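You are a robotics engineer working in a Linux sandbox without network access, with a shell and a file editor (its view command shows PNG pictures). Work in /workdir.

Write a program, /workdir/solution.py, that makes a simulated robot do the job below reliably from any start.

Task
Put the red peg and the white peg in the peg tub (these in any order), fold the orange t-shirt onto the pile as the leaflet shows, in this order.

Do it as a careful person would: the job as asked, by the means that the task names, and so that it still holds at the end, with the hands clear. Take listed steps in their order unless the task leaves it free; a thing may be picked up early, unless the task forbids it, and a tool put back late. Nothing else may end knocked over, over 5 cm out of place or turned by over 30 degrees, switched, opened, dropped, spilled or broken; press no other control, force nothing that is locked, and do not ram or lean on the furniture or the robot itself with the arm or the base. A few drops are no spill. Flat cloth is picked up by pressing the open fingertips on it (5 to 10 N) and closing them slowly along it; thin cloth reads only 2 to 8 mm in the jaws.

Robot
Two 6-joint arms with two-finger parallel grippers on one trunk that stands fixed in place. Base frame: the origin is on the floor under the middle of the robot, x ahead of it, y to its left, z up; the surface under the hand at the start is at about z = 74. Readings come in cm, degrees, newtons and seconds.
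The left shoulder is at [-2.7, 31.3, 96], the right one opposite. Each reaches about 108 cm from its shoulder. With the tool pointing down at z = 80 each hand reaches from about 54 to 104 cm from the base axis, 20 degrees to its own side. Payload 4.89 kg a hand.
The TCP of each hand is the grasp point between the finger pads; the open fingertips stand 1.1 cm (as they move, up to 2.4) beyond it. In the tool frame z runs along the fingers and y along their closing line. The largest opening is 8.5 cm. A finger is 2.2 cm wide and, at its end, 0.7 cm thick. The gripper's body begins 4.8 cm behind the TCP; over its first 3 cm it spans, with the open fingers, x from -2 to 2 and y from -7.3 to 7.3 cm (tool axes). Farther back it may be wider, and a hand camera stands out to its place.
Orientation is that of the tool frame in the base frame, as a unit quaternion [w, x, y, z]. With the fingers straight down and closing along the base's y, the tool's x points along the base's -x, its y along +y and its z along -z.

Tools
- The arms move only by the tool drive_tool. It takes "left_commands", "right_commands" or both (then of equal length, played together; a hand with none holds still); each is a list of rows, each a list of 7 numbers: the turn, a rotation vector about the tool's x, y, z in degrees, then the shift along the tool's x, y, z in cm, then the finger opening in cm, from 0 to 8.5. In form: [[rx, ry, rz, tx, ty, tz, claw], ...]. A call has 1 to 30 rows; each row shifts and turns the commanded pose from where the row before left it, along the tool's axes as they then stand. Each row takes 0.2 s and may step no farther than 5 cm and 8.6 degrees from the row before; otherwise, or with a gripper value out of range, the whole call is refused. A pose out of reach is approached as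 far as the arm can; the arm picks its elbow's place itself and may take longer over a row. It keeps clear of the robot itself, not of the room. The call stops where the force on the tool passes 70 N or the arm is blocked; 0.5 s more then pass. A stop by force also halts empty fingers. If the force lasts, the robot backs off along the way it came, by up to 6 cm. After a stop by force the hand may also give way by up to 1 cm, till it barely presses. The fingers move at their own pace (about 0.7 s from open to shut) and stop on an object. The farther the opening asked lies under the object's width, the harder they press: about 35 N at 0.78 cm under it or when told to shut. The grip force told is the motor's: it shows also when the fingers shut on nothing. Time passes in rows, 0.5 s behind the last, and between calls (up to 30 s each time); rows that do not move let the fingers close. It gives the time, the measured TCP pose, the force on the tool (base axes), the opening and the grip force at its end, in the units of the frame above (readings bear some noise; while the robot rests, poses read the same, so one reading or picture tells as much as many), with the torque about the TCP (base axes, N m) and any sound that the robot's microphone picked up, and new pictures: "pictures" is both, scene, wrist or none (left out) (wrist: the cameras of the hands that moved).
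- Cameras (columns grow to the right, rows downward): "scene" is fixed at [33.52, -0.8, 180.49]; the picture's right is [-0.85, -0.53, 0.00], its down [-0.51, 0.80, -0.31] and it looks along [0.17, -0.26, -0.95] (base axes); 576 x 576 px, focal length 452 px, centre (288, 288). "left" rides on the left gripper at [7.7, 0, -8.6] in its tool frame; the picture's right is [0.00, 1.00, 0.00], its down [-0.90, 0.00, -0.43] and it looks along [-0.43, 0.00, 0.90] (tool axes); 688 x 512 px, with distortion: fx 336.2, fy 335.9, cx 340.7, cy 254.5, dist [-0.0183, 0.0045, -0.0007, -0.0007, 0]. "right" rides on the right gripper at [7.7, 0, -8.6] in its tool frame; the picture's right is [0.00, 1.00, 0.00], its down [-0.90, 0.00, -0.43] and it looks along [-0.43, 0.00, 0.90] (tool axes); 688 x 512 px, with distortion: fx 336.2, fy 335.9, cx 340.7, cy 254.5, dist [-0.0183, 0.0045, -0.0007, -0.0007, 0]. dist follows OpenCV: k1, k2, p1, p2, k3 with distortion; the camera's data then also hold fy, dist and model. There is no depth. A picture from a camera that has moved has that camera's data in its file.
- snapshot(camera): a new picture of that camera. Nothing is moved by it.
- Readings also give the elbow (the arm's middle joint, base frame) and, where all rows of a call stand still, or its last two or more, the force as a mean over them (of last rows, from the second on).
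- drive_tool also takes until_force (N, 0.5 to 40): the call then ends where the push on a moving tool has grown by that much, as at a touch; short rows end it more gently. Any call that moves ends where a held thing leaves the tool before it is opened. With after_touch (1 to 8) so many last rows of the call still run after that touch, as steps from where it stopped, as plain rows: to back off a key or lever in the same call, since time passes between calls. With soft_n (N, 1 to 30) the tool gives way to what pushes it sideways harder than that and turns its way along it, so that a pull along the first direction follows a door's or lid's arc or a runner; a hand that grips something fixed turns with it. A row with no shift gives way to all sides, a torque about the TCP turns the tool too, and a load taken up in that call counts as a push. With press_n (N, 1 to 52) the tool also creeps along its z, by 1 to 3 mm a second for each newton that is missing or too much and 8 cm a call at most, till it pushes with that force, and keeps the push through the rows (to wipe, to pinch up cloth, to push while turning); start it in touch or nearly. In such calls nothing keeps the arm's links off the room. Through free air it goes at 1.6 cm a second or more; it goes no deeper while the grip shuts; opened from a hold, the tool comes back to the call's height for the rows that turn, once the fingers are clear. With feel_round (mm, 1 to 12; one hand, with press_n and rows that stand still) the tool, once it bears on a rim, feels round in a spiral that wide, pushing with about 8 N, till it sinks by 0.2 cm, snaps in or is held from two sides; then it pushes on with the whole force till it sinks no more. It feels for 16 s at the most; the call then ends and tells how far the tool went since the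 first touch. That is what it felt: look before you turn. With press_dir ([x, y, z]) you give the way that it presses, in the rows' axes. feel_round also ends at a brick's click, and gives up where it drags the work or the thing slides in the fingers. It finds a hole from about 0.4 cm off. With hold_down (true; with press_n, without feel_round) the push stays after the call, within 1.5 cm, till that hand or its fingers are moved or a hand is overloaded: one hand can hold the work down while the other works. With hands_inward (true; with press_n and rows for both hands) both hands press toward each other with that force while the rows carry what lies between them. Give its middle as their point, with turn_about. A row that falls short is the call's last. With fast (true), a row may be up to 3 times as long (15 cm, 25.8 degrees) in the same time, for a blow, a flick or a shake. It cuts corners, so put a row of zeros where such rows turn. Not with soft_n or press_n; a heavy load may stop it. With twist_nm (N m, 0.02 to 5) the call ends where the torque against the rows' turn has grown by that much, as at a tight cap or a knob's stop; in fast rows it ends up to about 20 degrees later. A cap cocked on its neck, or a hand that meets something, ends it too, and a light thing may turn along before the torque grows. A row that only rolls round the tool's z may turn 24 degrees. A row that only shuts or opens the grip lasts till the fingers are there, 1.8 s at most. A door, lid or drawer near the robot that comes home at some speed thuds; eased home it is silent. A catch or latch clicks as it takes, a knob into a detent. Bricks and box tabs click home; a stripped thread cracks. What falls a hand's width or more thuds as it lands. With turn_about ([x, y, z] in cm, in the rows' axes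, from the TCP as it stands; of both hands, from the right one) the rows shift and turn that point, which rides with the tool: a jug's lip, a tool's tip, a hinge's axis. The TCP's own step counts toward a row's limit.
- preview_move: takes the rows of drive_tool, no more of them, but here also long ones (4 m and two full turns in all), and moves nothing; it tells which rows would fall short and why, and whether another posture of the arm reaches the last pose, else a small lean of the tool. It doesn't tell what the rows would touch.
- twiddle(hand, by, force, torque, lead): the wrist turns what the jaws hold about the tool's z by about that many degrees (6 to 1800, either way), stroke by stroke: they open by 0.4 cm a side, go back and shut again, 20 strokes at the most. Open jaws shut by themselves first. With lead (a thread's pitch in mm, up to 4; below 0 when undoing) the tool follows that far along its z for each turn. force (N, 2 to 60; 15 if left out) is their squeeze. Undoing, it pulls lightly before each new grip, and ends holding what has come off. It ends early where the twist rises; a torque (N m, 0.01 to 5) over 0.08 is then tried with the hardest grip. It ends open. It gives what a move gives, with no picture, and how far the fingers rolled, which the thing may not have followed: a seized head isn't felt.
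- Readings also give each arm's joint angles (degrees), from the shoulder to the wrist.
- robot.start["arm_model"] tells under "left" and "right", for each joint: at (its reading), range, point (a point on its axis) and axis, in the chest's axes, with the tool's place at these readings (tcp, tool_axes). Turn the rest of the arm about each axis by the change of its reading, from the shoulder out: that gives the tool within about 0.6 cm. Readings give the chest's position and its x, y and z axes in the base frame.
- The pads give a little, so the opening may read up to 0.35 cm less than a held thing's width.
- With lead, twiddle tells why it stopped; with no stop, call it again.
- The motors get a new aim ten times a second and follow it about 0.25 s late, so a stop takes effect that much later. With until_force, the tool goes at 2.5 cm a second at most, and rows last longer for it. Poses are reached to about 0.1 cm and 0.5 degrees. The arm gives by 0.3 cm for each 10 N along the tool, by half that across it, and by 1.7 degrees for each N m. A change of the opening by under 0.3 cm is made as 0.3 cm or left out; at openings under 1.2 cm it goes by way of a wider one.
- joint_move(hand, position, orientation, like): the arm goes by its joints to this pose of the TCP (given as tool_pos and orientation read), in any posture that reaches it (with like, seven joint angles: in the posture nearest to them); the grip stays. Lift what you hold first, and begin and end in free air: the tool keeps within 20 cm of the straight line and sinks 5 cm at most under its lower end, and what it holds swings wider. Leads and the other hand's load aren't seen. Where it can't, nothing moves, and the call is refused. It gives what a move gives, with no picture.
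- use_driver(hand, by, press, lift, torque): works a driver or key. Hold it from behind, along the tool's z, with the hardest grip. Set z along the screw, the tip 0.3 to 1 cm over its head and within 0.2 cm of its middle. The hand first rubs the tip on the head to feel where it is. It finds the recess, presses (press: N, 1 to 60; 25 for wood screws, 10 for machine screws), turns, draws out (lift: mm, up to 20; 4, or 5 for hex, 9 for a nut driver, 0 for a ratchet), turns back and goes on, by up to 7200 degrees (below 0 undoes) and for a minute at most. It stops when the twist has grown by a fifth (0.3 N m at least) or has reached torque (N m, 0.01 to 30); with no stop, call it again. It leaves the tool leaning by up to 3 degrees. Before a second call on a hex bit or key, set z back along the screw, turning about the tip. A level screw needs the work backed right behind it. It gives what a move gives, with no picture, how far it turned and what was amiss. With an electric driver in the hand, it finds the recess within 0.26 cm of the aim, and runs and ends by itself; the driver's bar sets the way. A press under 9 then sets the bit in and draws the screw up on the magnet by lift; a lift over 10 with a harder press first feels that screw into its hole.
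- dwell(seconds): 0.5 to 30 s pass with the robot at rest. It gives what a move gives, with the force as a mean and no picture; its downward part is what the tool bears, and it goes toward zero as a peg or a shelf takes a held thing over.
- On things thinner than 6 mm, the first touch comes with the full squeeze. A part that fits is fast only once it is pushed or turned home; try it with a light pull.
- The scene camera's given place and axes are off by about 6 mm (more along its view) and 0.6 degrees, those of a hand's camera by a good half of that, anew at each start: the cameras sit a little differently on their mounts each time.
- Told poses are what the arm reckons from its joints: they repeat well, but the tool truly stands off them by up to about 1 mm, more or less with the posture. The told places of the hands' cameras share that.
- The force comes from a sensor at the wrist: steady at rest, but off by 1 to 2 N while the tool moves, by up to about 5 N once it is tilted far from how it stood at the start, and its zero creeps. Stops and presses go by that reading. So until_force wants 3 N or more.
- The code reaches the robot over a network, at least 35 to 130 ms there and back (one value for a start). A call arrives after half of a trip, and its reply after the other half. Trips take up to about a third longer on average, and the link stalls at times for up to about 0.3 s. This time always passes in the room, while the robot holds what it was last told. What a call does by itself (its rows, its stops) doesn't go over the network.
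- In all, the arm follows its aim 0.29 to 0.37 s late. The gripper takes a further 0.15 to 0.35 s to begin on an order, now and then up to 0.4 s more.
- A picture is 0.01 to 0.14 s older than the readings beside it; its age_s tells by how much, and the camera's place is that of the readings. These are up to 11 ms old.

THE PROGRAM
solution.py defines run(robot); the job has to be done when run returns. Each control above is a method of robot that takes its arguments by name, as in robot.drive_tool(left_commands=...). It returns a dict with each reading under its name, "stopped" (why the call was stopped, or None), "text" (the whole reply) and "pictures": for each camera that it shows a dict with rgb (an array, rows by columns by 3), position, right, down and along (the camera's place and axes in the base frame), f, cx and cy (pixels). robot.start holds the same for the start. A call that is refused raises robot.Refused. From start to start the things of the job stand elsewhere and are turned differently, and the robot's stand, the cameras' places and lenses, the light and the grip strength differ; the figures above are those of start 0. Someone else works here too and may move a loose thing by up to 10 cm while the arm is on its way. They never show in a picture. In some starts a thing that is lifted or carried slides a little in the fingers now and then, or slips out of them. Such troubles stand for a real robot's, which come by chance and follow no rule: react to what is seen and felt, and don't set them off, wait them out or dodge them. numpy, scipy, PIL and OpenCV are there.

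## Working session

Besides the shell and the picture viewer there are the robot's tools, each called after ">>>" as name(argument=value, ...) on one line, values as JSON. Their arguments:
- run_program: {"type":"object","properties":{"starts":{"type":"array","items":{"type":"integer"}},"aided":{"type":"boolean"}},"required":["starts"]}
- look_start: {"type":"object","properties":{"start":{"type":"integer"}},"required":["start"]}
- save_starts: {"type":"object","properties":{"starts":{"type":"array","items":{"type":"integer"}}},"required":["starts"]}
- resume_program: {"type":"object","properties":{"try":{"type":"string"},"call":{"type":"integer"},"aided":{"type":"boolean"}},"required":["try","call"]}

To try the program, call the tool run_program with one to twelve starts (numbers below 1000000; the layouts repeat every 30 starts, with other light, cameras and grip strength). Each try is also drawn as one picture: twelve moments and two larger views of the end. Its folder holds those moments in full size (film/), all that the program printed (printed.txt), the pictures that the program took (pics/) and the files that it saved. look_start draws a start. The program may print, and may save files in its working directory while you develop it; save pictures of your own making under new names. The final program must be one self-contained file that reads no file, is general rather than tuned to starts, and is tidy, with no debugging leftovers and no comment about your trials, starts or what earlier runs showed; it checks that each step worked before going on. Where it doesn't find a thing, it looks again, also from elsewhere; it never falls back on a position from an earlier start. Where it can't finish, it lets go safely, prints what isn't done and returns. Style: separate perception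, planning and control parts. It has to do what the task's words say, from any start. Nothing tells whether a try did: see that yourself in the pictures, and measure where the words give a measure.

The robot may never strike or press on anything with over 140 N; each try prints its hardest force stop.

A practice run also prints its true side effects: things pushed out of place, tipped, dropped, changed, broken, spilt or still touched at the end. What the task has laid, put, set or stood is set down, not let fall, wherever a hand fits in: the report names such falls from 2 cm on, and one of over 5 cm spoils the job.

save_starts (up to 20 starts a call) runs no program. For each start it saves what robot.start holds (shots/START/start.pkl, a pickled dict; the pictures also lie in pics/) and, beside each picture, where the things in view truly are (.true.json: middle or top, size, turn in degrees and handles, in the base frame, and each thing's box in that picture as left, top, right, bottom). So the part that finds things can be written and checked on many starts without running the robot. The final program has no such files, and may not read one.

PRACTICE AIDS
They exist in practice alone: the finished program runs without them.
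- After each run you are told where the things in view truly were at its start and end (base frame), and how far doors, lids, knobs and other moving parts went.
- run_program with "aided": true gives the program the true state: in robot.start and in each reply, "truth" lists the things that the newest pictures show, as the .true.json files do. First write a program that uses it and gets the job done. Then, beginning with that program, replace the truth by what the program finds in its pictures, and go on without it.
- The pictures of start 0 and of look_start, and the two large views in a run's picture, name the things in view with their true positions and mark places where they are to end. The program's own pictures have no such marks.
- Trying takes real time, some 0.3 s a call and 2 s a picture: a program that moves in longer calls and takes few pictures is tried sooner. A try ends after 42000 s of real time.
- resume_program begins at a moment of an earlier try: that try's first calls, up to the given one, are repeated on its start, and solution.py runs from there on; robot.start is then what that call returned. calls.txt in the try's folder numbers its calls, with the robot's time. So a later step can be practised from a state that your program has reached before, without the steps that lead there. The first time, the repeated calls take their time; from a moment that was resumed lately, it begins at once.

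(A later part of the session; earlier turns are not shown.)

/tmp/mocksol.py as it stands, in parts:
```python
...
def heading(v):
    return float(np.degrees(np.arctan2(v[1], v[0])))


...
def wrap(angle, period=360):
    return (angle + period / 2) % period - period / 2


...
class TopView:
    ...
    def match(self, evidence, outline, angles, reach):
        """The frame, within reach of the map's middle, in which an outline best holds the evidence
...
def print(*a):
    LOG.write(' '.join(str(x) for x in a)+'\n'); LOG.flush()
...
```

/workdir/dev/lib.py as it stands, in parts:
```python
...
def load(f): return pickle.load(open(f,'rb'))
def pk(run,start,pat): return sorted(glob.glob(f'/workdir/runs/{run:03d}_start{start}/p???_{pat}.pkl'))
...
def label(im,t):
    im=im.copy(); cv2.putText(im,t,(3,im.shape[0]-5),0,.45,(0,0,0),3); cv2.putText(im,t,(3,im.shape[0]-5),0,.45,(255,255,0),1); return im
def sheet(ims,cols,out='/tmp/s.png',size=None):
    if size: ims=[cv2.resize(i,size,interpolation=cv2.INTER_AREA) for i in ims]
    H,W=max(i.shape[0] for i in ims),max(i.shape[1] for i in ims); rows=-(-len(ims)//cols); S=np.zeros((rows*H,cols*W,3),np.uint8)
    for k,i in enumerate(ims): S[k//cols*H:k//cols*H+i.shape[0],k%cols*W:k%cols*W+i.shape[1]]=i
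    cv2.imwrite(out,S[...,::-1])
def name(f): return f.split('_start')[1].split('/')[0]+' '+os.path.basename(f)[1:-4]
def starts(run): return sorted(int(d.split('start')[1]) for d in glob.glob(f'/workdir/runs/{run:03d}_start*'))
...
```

```bash
cd /workdir; dev/py -c "
from lib import *
ims=[]
for s in (301,329,318):
    for f in pk(19,s,'s3x?_*')[-6:]: ims.append(label(cv2.resize(load(f)['rgb'],(400,298)),name(f)))
for s in (301,318):
    for f in pk(19,s,'s4x?_*')[-6:]: ims.append(label(cv2.resize(load(f)['rgb'],(400,298)),name(f)))
sheet(ims,6)"; for s in 301 318 329; do echo "== $s"; awk '/^   plan s4/{n++} n==1' runs/019_start$s/log.txt | awk '/^MEAS s4/{print; exit} {print}' | grep -vE "^   picture" | sed -E "s/real=[0-9]+ //; s/'corners.*'own_corners'//; s/'lies_open.*'neck'//" | awk '!(/truth/ && last ~ /truth/){print} {last=$0}' | cut -c1-230; done
```

```text
== 301
   plan s4 2.5 cost 5.1 pen 0.0 {'l': [0.3, 13.7, 188.4], 'r': [0.3, 0.4, 188.4]} to [10.3, 7.7, 8.4] 1.5s
  t=242.7 n=24   l:[0.2, 13.6, 7.0, -81.5, 4.9, 0.6] w=3.43 F=[-0.3, 0.0, 1.5] r:[0.0, 0.2, 7.1, 98.4, 2.8, 12.5] w=3.32 F=[0.0, 0.1, 0.1]
  t=243.8 n=2   l:[0.3, 13.7, 1.0, -81.4, 5.1, 0.7] w=3.43 F=[0.3, -0.1, 0.9] r:[0.3, 0.4, 1.0, 98.5, 3.2, 12.9] w=3.32 F=[-0.5, 0.0, 0.3]
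   truth s4x0 {'centre': [20.0, 9.8, 0.9], : [[-1.4, 4.7, 0.9], [-2.1, 16.4, -0.2], [32.1, 7.0, 2.0], [29.8, 11.9, 1.0]], : [39.3, 13.4, 0.2]}
  t=247.2 n=12 {'press_n': 7.0}  l:[2.0, 14.0, 0.4, -81.6, 4.9, 0.4] w=0.32 F=[-2.3, 1.7, 6.6] r:[2.1, 0.9, 0.2, 98.5, 3.7, 12.9] w=0.35 F=[-2.1, 1.1, 8.2]
   truth s4x1 {'centre': [20.0, 9.9, 1.0], : [[-0.2, 4.5, 1.5], [-0.1, 16.3, 1.2], [31.7, 7.2, 1.6], [29.5, 12.0, 1.0]], : [39.0, 13.5, 0.2]}
  t=250.5 n=11   l:[-2.2, 13.2, 16.4, -81.6, -0.0, 0.3] w=0.27 F=[-1.0, -0.4, 0.1] r:[-0.2, 0.3, 16.5, 98.5, -9.9, 4.9] w=0.32 F=[-0.1, 0.2, 0.1]
   truth s4 {'centre': [6.7, 7.8, 4.1], : [[-2.6, 3.5, 17.2], [-5.2, 14.5, 15.9], [16.0, 5.4, 1.5], [13.6, 9.8, 1.0]], : [23.2, 12.0, 0.2]}
AIM [21.8, 9.4] 8.4 shift [2.4, 1.6]
  t=253.1 n=8   l:[14.6, 17.1, 2.1, -81.5, -9.9, -4.2] w=0.27 F=[-0.9, 1.2, 0.6] r:[18.4, 4.3, 1.9, 98.3, -19.0, 3.6] w=0.32 F=[-0.4, 0.2, 0.5]
  t=254.9 n=2   l:[14.6, 17.2, 2.1, -81.5, -9.9, -4.2] w=2.48 F=[-0.3, 0.4, 0.8] r:[18.4, 4.3, 1.9, 98.3, -18.9, 3.4] w=2.51 F=[-0.3, 0.6, -0.4]
  t=256.4 n=3   l:[18.1, 17.5, 1.4, -81.5, -10.3, -4.5] w=2.48 F=[-1.0, 0.8, 1.1] r:[22.0, 4.8, 1.5, 98.3, -18.7, 4.1] w=2.51 F=[-0.4, 0.5, -0.5]
   truth s4x2 {'centre': [12.5, 9.4, 1.5], : [[21.2, 9.8, 0.7], [15.0, 18.8, 3.9], [17.2, 5.6, 1.1], [14.9, 10.3, 1.0]], : [24.3, 11.7, 0.2]}
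  t=258.2 n=2   l:[18.0, 17.5, 1.5, -81.5, -10.3, -4.5] w=3.59 F=[-0.5, 0.9, 0.7] r:[22.0, 4.8, 1.5, 98.4, -18.7, 4.1] w=3.65 F=[-0.2, 0.3, -0.6]
  t=259.4 n=2   l:[18.0, 17.5, 8.5, -81.5, -10.3, -4.5] w=3.59 F=[-0.8, 0.4, 0.8] r:[22.0, 4.8, 8.5, 98.3, -18.7, 4.1] w=3.65 F=[-0.3, 0.2, -0.4]
  t=265.8 n=22   l:[9.4, 7.4, 36.9, 17.4, 0.1, 0.5] w=8.53 F=[-0.6, 0.3, 0.2] r:[54.1, -69.2, 37.9, 4.5, 0.1, 0.0] w=3.65 F=[-0.1, 0.5, -0.5]
   truth s4 {'centre': [12.3, 9.4, 1.5], : [[21.1, 9.8, 0.8], [14.2, 20.0, 3.8], [17.2, 5.6, 1.1], [14.9, 10.3, 1.0]], : [24.3, 11.7, 0.2]}
MEAS s4 [2.1, 8.8] 6.0 len 23.1 
== 318
   plan s4 2.5 cost 7.6 pen 0.0 {'l': [0.6, 15.5, 178.5], 'r': [1.2, 3.9, 178.5]} to [6.0, 10.3, -1.5] 1.2s
  t=245.4 n=24   l:[0.7, 15.7, 7.1, -91.7, 4.9, -7.8] w=3.41 F=[0.1, -0.7, 1.0] r:[0.7, 3.8, 7.4, 88.6, 5.0, 8.0] w=3.56 F=[0.7, 0.4, -0.3]
  t=246.7 n=3   l:[0.5, 15.5, 1.0, -91.3, 4.8, -8.0] w=3.41 F=[-0.1, -0.6, 1.3] r:[1.2, 3.9, 0.9, 88.6, 5.0, 8.0] w=3.56 F=[0.0, -0.2, -0.4]
   truth s4x0 {'centre': [22.7, 10.9, 0.9], : [[0.7, 6.8, 1.5], [3.1, 15.2, 0.6], [30.2, 14.0, 4.0], [32.4, 11.3, 0.8]], : [41.9, 11.6, 0.2]}
  t=250.6 n=12 {'press_n': 7.0}  l:[2.3, 15.4, 0.2, -91.3, 4.9, -7.8] w=0.16 F=[-1.2, 0.5, 5.0] r:[3.0, 4.0, 0.3, 88.5, 5.2, 8.1] w=0.31 F=[-0.1, 1.0, 7.5]
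   truth s4x1 {'centre': [22.7, 10.9, 0.9], : [[2.1, 6.0, 2.5], [4.4, 15.7, 1.0], [29.9, 13.9, 4.0], [32.2, 11.2, 0.8]], : [41.8, 11.5, 0.2]}
  t=252.7 n=2   l:[2.3, 15.4, 0.2, -91.3, 4.8, -7.8] w=2.44 F=[0.1, -0.2, 2.8]
  t=253.6 n=1   l:[2.3, 15.3, 2.9, -91.3, 4.8, -7.8] w=2.47 F=[0.3, -0.7, 0.2]
  t=255.2 n=1   l:[0.6, 15.6, 7.0, -91.8, 4.8, -8.5] w=3.35 F=[0.3, -1.1, 0.5]
  t=256.5 n=2   l:[0.6, 15.4, 1.1, -91.3, 4.9, -8.4] w=3.35 F=[0.2, -0.5, 1.2]
   truth s4x0 {'centre': [22.7, 10.9, 0.9], : [[2.1, 6.0, 2.6], [3.6, 15.0, 2.1], [29.9, 13.9, 4.0], [32.2, 11.2, 0.8]], : [41.8, 11.5, 0.2]}
  t=259.6 n=12 {'press_n': 10.0}  l:[2.4, 15.4, 0.1, -91.2, 4.9, -7.8] w=0.21 F=[-1.2, 1.1, 8.2]
   truth s4x1 {'centre': [22.7, 10.9, 0.9], : [[2.1, 6.0, 2.5], [3.9, 15.0, 1.6], [29.9, 13.9, 4.0], [32.2, 11.2, 0.8]], : [41.8, 11.5, 0.2]}
  t=263.2 n=13   l:[-5.4, 15.6, 16.2, -91.5, 0.6, -11.5] w=0.21 F=[0.1, -0.6, 1.1] r:[-5.7, 4.1, 16.2, 88.5, -9.9, 4.8] w=0.29 F=[-0.8, 0.3, -0.3]
   truth s4 {'centre': [2.5, 10.5, 3.4], : [[-4.2, 5.6, 18.5], [-2.4, 15.7, 13.7], [7.0, 13.5, 4.0], [9.4, 10.8, 0.8]], : [19.0, 11.1, 0.2]}
AIM [17.4, 10.0] -1.5 shift [2.0, 0.6]
  t=265.6 n=8   l:[13.9, 16.0, 2.0, -91.4, -0.8, -10.5] w=0.21 F=[-0.1, -0.7, 0.8] r:[12.8, 4.4, 2.1, 88.9, -18.7, 2.8] w=0.29 F=[-0.5, -0.2, 0.8]
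  t=267.1 n=2   l:[13.9, 15.9, 2.0, -91.4, -0.8, -10.6] w=2.47 F=[0.0, -0.9, 1.2] r:[12.8, 4.4, 2.1, 88.9, -18.7, 2.8] w=2.47 F=[-0.3, 0.0, 0.8]
  t=268.4 n=3   l:[17.5, 15.7, 1.5, -91.4, -0.6, -11.0] w=2.47 F=[0.1, -0.2, 1.2] r:[16.2, 4.2, 1.5, 88.6, -18.6, 3.6] w=2.47 F=[-0.7, 0.2, 0.5]
   truth s4x2 {'centre': [6.6, 10.7, 1.3], : [[15.8, 5.6, 1.3], [12.6, 17.4, 2.1], [7.8, 13.3, 2.1], [9.5, 10.7, 0.7]], : [19.1, 11.2, 0.2]}
  t=270.1 n=2   l:[17.5, 15.7, 1.5, -91.4, -0.6, -11.0] w=3.59 F=[0.2, -0.8, 1.0] r:[16.1, 4.2, 1.5, 88.6, -18.6, 3.6] w=3.59 F=[-1.0, 0.2, 0.4]
  t=271.2 n=2   l:[17.5, 15.7, 8.6, -91.4, -0.5, -10.9] w=3.59 F=[-0.1, -1.0, 0.6] r:[16.2, 4.1, 8.5, 88.4, -18.5, 3.7] w=3.59 F=[-1.1, -0.2, -0.5]
  t=277.6 n=27   l:[5.2, 10.1, 37.0, 25.1, -0.2, -0.5] w=8.53 F=[0.8, -0.1, 0.0] r:[49.7, -76.5, 37.8, 5.1, -0.0, 0.4] w=3.59 F=[0.5, 0.1, -0.3]
   truth s4 {'centre': [6.6, 10.7, 1.3], : [[15.7, 5.6, 1.5], [12.6, 17.4, 2.1], [7.8, 13.3, 2.1], [9.5, 10.7, 0.8]], : [19.0, 11.1, 0.2]}
MEAS s4 [-3.4, 10.6] -2.6 len 23.4 
== 329
   plan s4 2.5 cost 4.8 pen 0.0 {'l': [0.3, 12.4, 191.8], 'r': [2.4, -0.5, 191.8]} to [11.5, 7.6, 11.8] 1.5s
  t=296.9 n=24   l:[0.5, 12.6, 7.1, -78.3, 5.0, 1.2] w=3.33 F=[-0.2, -0.9, 0.0] r:[2.3, -0.6, 7.0, 101.7, 3.3, 8.6] w=3.44 F=[1.5, -0.5, -0.4]
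  t=298.1 n=2   l:[0.3, 12.4, 1.1, -78.2, 4.9, 0.8] w=3.33 F=[-0.6, 0.4, 0.5] r:[2.4, -0.4, 1.0, 101.5, 3.0, 9.2] w=3.44 F=[1.6, -1.1, 0.3]
   truth s4x0 {'centre': [22.3, 10.4, 0.8], : [[1.6, 3.5, 1.1], [1.1, 13.9, 1.4], [33.1, 10.8, 1.9], [31.8, 17.2, 1.2]], : [41.7, 13.9, 0.3]}
  t=302.1 n=12 {'press_n': 7.0}  l:[2.1, 12.8, 0.7, -78.1, 4.9, 0.8] w=0.37 F=[-1.5, 0.7, 7.1] r:[4.1, 0.1, 0.3, 101.6, 3.2, 9.4] w=0.41 F=[0.0, 1.2, 6.7]
   truth s4x1 {'centre': [22.2, 10.4, 0.8], : [[1.8, 3.6, 2.1], [1.8, 14.3, 1.1], [32.6, 10.7, 1.9], [31.4, 17.2, 1.2]], : [41.4, 14.2, 0.3]}
  t=305.3 n=11   l:[-1.4, 12.1, 16.4, -78.0, 0.0, 0.0] w=0.37 F=[0.1, -0.5, -0.1] r:[1.3, -0.6, 16.4, 101.7, -10.0, 5.0] w=0.41 F=[1.9, -1.5, 0.2]
   truth s4 {'centre': [7.4, 7.0, 3.8], : [[1.8, 3.8, 18.2], [-1.6, 13.5, 16.8], [14.9, 6.9, 1.9], [13.5, 13.3, 1.2]], : [23.7, 10.7, 0.3]}
AIM [22.9, 10.0] 11.8 shift [2.0, 0.6]
  t=307.9 n=8   l:[17.2, 16.0, 2.1, -78.3, -10.1, -3.6] w=0.37 F=[0.3, -0.4, 1.5] r:[20.5, 3.4, 2.1, 101.8, -18.3, 4.0] w=0.41 F=[0.5, -1.0, -0.7]
  t=309.5 n=2   l:[17.2, 16.0, 2.0, -78.3, -10.6, -3.3] w=2.48 F=[0.4, -0.4, 1.2] r:[20.5, 3.4, 2.1, 101.6, -18.1, 4.0] w=2.48 F=[1.1, -1.7, -0.5]
  t=310.8 n=3   l:[20.6, 16.7, 1.5, -78.3, -10.3, -3.5] w=2.48 F=[0.3, -0.3, 0.6] r:[23.8, 4.2, 1.5, 101.8, -18.5, 4.7] w=2.48 F=[1.5, -1.9, -1.0]
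   truth s4x2 {'centre': [12.2, 8.1, 1.4], : [[21.9, 8.6, 0.7], [18.5, 17.8, 1.4], [15.5, 7.1, 1.5], [13.9, 13.3, 0.9]], : [23.7, 10.9, 0.3]}
  t=312.6 n=2   l:[20.6, 16.7, 1.5, -78.3, -10.2, -3.6] w=3.55 F=[0.5, -0.1, 0.8] r:[23.8, 4.2, 1.5, 102.2, -18.4, 4.8] w=3.59 F=[1.3, -1.4, -1.2]
  t=313.7 n=2   l:[20.6, 16.8, 8.5, -78.3, -10.2, -3.6] w=3.55 F=[0.8, 0.4, 0.2] r:[23.8, 4.1, 8.5, 102.2, -18.4, 4.9] w=3.59 F=[2.0, -1.0, -1.4]
  t=320.1 n=22   l:[10.6, 7.5, 37.0, 13.3, -0.2, 0.1] w=8.47 F=[0.5, -0.1, 0.6] r:[54.4, -63.5, 38.0, 5.0, -0.2, -0.2] w=3.59 F=[0.6, -0.7, 0.7]
   truth s4 {'centre': [12.2, 8.1, 1.4], : [[21.7, 8.6, 0.7], [18.5, 17.8, 1.7], [15.5, 7.1, 1.5], [13.9, 13.3, 0.9]], : [23.7, 10.9, 0.2]}
MEAS s4 [2.5, 5.8] 13.8 len 22.5 
```

View /tmp/s.png

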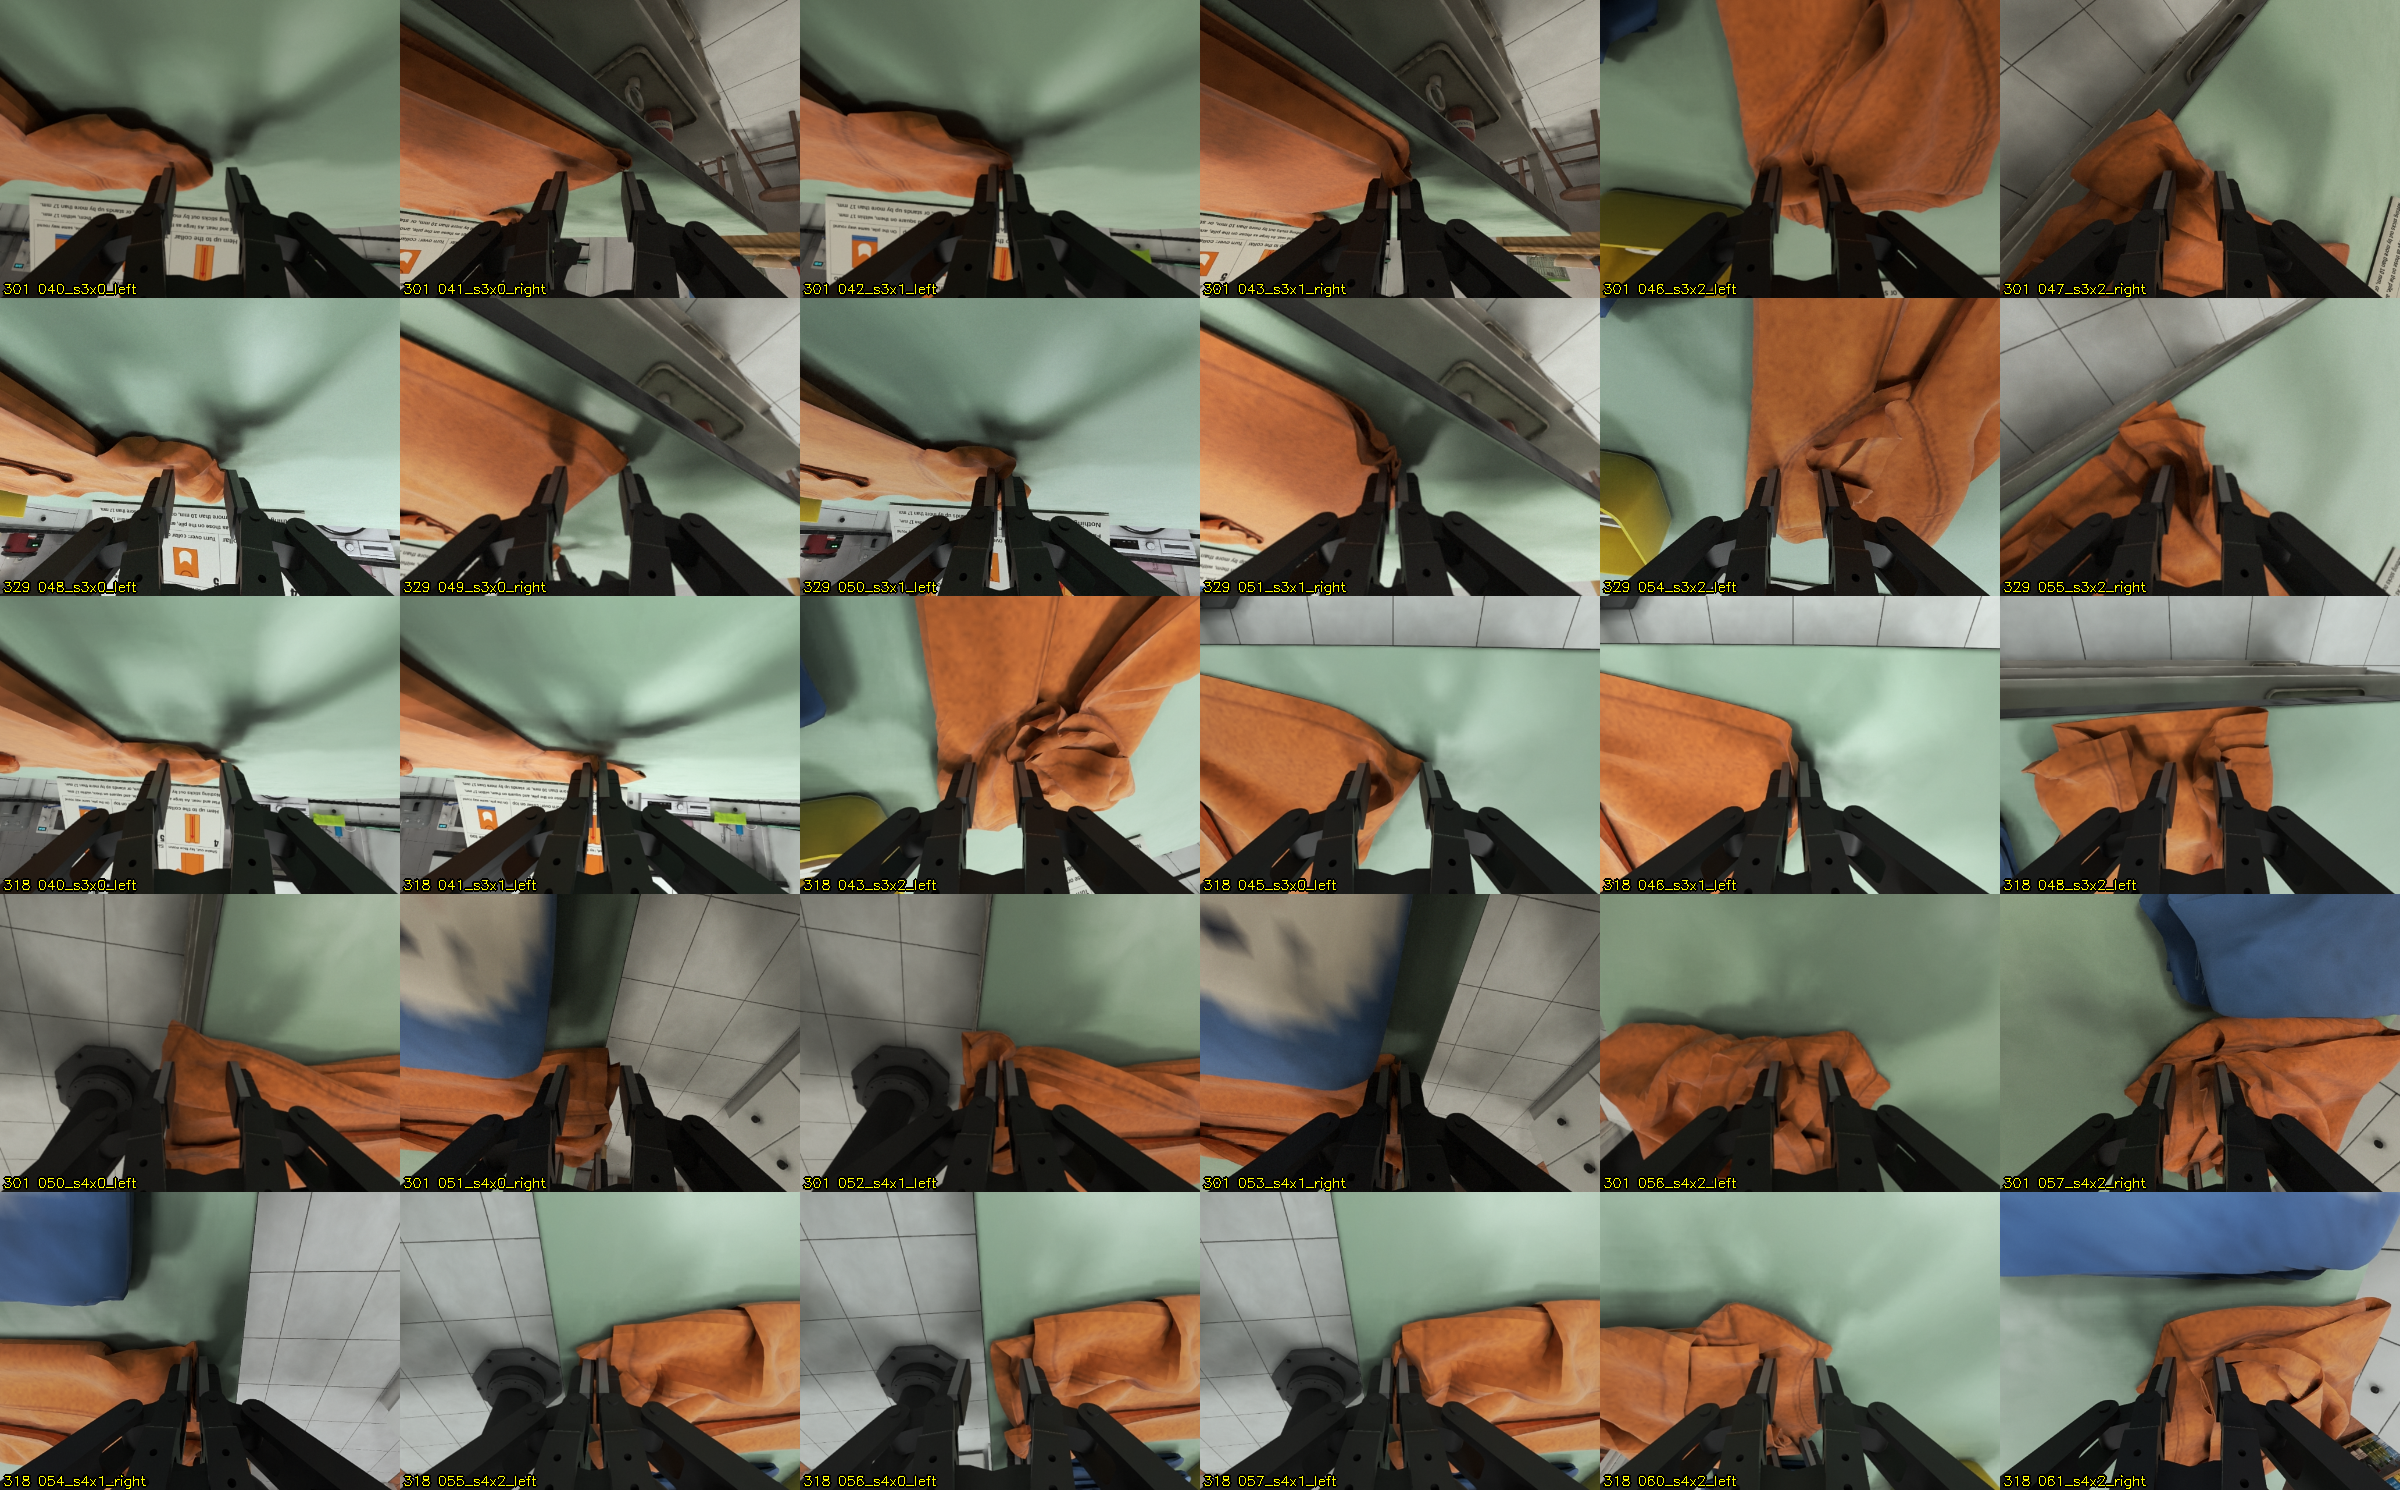

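```bash
cd /workdir; cat > /tmp/c3.py <<'EOF'
from lib import *
import re
rows=[]
for run in (15,16,17,18,19):
  for s in starts(run):
    L=open(f'/workdir/runs/{run:03d}_start{s}/log.txt').read().splitlines()
    idx=[i for i,l in enumerate(L) if 'press_n' in l]
    for i in idx:
        back=[l for l in L[:i] if l.startswith('   plan')][-1]
        m=re.match(r'   plan s3 .*cost ([\d.]+) pen ([\d.]+) (\{.*\}) to (\[.*\])',back)
        if not m or 's3x0' not in L[i-1]: continue
        H=eval(m[3]); 
        if len(H)<2: continue
        P={h:np.array(eval(v)) for h,v in re.findall(r'([lr]):(\[.*?\]) w=',L[i])}
        if len(P)<2: continue
        h=min(H,key=lambda h:H[h][0]); side=1 if H[h][2]<180 else -1; o='l' if h=='r' else 'r'
        sk=lambda h:wrap(P[h][3]+90-H[h][2],180)*side
        T0=eval(L[i-1][L[i-1].index('{'):]); j=next((k for k in range(i,len(L)) if 'truth s3x2' in L[k]),None)
        if j is None: continue
        T1=eval(L[j][L[j].index('{'):]); to=eval(m[4])
        k=0 if side>0 else 1
        c0,c1=np.array(T0['own_corners']),np.array(T1['own_corners'])
        k=int(np.argmax(-side*c0[:2,1]))
        n0,n1=np.array(T0['neck']),np.array(T1['neck'])
        if abs(n1[1]-n0[1])>5: continue
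        rot=heading(n1[:2]-c1[k,:2])-heading(n0[:2]-c0[k,:2])
        rows.append((side,round(sk(h)),f'{run} {s} side {side:2d} hem hand {h} skew {sk(h):4.0f} sleeve skew {sk(o):4.0f} cost {m[1]:>5} neck {np.round((n1-n0)[:2],1)} far corner {np.round((c1-c0)[k,:2],1)} rot {rot*side:5.1f} own corner a {c1[1-k,0]-c1[k,0]:4.1f}'))
for r in sorted(rows):
    if abs(r[1])>5 or r[0]>0: print(r[2])
EOF
dev/py /tmp/c3.py
```

```text
15 211 side  1 hem hand r skew  -45 sleeve skew    0 cost  63.0 neck [-0.3  0.4] far corner [-0.5  1.1] rot  -1.0 own corner a -1.3
15 211 side  1 hem hand r skew  -45 sleeve skew   -0 cost  61.9 neck [-0.7  1.1] far corner [-0.7  0.2] rot   1.2 own corner a  0.9
15 211 side  1 hem hand r skew  -45 sleeve skew   -0 cost  66.1 neck [-0.2  0.7] far corner [0.1 0.4] rot   0.5 own corner a -1.2
19 323 side  1 hem hand r skew  -45 sleeve skew   -0 cost  52.3 neck [-0.5  0.8] far corner [-0.3  0.1] rot   1.0 own corner a  0.1
15 239 side  1 hem hand r skew  -30 sleeve skew    0 cost  50.6 neck [-1.   0.1] far corner [-0.9  0.5] rot  -0.5 own corner a  0.9
18 293 side  1 hem hand r skew  -30 sleeve skew   -0 cost  48.6 neck [-0.6  0.4] far corner [-0.5  0.2] rot   0.3 own corner a -0.1
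18 299 side  1 hem hand r skew  -30 sleeve skew   -0 cost  50.6 neck [-0.6  0.8] far corner [ 0.4 -1.9] rot   3.9 own corner a -0.3
19 307 side  1 hem hand r skew  -30 sleeve skew    0 cost  65.4 neck [-1.  1.] far corner [-1.3  1.7] rot  -1.0 own corner a  0.9
16 248 side  1 hem hand r skew   -1 sleeve skew   -0 cost   3.6 neck [-0.4  0. ] far corner [-0.5  0.7] rot  -0.9 own corner a  0.9
15 210 side  1 hem hand r skew   -0 sleeve skew   -0 cost   3.7 neck [-0.1  0. ] far corner [-0.3  0. ] rot  -0.0 own corner a -1.3
15 214 side  1 hem hand r skew   -0 sleeve skew   -0 cost   3.5 neck [-0.1  0.7] far corner [-0.2  0.3] rot   0.5 own corner a -1.1
15 217 side  1 hem hand l skew    0 sleeve skew   45 cost  52.0 neck [ 0.  -0.5] far corner [-0.1  0.6] rot  -1.6 own corner a -2.2
15 222 side  1 hem hand r skew   -0 sleeve skew    0 cost   7.9 neck [-0.6  0.5] far corner [-0.5 -0.4] rot   1.2 own corner a -0.2
15 227 side  1 hem hand r skew    0 sleeve skew   -0 cost   7.2 neck [ 0.2 -0.4] far corner [-0.4  0.8] rot  -1.8 own corner a -0.5
15 230 side  1 hem hand r skew    0 sleeve skew    0 cost   7.1 neck [-0.2  0.2] far corner [-0.4  0.5] rot  -0.4 own corner a  0.1
15 236 side  1 hem hand r skew   -0 sleeve skew    0 cost   4.6 neck [-0.7  0.9] far corner [-0.8 -0.9] rot   2.4 own corner a  0.7
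16 245 side  1 hem hand r skew    0 sleeve skew   -0 cost   3.4 neck [-0.2  0. ] far corner [-0.5  0.8] rot  -1.1 own corner a  0.4
16 246 side  1 hem hand r skew    0 sleeve skew   -0 cost   3.5 neck [-0.1  0.4] far corner [-0.3  0.8] rot  -0.6 own corner a  0.0
16 254 side  1 hem hand r skew    0 sleeve skew    0 cost   5.2 neck [-0.8  0.9] far corner [-0.7 -0.9] rot   2.4 own corner a -0.6
16 256 side  1 hem hand r skew    0 sleeve skew   -0 cost   4.2 neck [-0.1  0.6] far corner [-0.1 -0.3] rot   1.3 own corner a -1.4
16 260 side  1 hem hand r skew    0 sleeve skew   -0 cost   5.8 neck [-0.5 -0.1] far corner [-0.5  0.2] rot  -0.4 own corner a  1.8
16 262 side  1 hem hand r skew   -0 sleeve skew    0 cost   3.4 neck [-0.2  0.6] far corner [-0.5  0.7] rot  -0.2 own corner a  0.4
16 267 side  1 hem hand r skew    0 sleeve skew   -0 cost   4.1 neck [-0.4  0.4] far corner [-0.7  0.2] rot   0.2 own corner a  0.6
17 270 side  1 hem hand r skew    0 sleeve skew    0 cost   3.6 neck [-0.4  0.8] far corner [-0.5 -0.1] rot   1.2 own corner a  0.4
17 274 side  1 hem hand r skew    0 sleeve skew   -0 cost   3.4 neck [0.  0.1] far corner [-0.5  0.3] rot  -0.3 own corner a -0.4
17 275 side  1 hem hand r skew    0 sleeve skew   -0 cost   4.0 neck [-0.8  0.9] far corner [-0.8 -1.7] rot   3.6 own corner a -1.0
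17 276 side  1 hem hand r skew    0 sleeve skew    0 cost   3.5 neck [-0.2  0.4] far corner [-0.3  0.2] rot   0.3 own corner a  0.1
17 277 side  1 hem hand l skew    0 sleeve skew   30 cost  61.9 neck [-0.8  1.1] far corner [-0.4  0. ] rot   1.5 own corner a  0.8
17 278 side  1 hem hand r skew   -0 sleeve skew   -0 cost   3.6 neck [-0.1 -0.2] far corner [0.  0.3] rot  -0.7 own corner a -1.5
17 280 side  1 hem hand r skew   -0 sleeve skew    0 cost  10.5 neck [-0.1  0.1] far corner [-0.3 -0.6] rot   0.9 own corner a -0.4
18 282 side  1 hem hand r skew    0 sleeve skew   -0 cost   6.9 neck [-0.4  0.7] far corner [-0.1 -0.9] rot   2.2 own corner a  1.4
18 283 side  1 hem hand r skew    0 sleeve skew    0 cost   7.8 neck [ 0.1 -0.1] far corner [ 0.5 -1.6] rot   2.4 own corner a -3.8
18 285 side  1 hem hand r skew   -0 sleeve skew    0 cost  11.6 neck [-0.1  0.7] far corner [-0.1  0.8] rot  -0.1 own corner a  0.9
18 286 side  1 hem hand r skew   -0 sleeve skew    0 cost   4.4 neck [-0.5  0.6] far corner [-0.5  0.8] rot  -0.3 own corner a  0.6
18 289 side  1 hem hand r skew    0 sleeve skew   -0 cost   4.9 neck [-0.2  0. ] far corner [-0.6  0.8] rot  -1.1 own corner a  0.7
18 290 side  1 hem hand r skew   -0 sleeve skew    0 cost   5.8 neck [-0.3  0.5] far corner [-0.7  0.7] rot  -0.3 own corner a  0.4
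18 291 side  1 hem hand r skew   -0 sleeve skew    0 cost   7.3 neck [-0.5 -0.3] far corner [-0.7  1.1] rot  -1.9 own corner a  0.1
19 300 side  1 hem hand r skew    0 sleeve skew    0 cost   3.9 neck [-0.3  0.1] far corner [-0.4  1.1] rot  -1.3 own corner a  0.0
19 304 side  1 hem hand r skew    0 sleeve skew    0 cost   3.5 neck [-0.2  0. ] far corner [ 0.  -0.2] rot   0.3 own corner a -3.1
19 313 side  1 hem hand r skew   -0 sleeve skew   -0 cost   6.9 neck [-0.1  0. ] far corner [-0.6  0.5] rot  -0.8 own corner a  0.8
19 319 side  1 hem hand r skew    0 sleeve skew    0 cost   5.7 neck [-0.4  0.2] far corner [-0.6  0.1] rot   0.1 own corner a  0.1
19 320 side  1 hem hand r skew    0 sleeve skew    0 cost   6.3 neck [-0.5  0.6] far corner [-0.6  1. ] rot  -0.5 own corner a  0.3
19 321 side  1 hem hand r skew    0 sleeve skew    0 cost   6.6 neck [-0.1  0.1] far corner [-0.1  0.6] rot  -0.7 own corner a  1.0
19 327 side  1 hem hand r skew   -0 sleeve skew   -0 cost   3.4 neck [-0.4  0.2] far corner [-0.8  1.2] rot  -1.4 own corner a  0.1
15 220 side  1 hem hand r skew   15 sleeve skew    0 cost  16.4 neck [-0.1  0.5] far corner [-0.3 -0.3] rot   1.1 own corner a  0.2
16 263 side  1 hem hand r skew   30 sleeve skew    0 cost  41.6 neck [-2.   1.9] far corner [-0.3 -4.9] rot  10.0 own corner a -2.1
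19 329 side  1 hem hand r skew   30 sleeve skew  -15 cost  49.7 neck [-2.7  1.8] far corner [-1.3 -2.9] rot   6.7 own corner a -0.3
19 301 side  1 hem hand r skew   45 sleeve skew    0 cost  66.9 neck [-3.6  1.6] far corner [-2.7 -4. ] rot   7.8 own corner a -0.1
```

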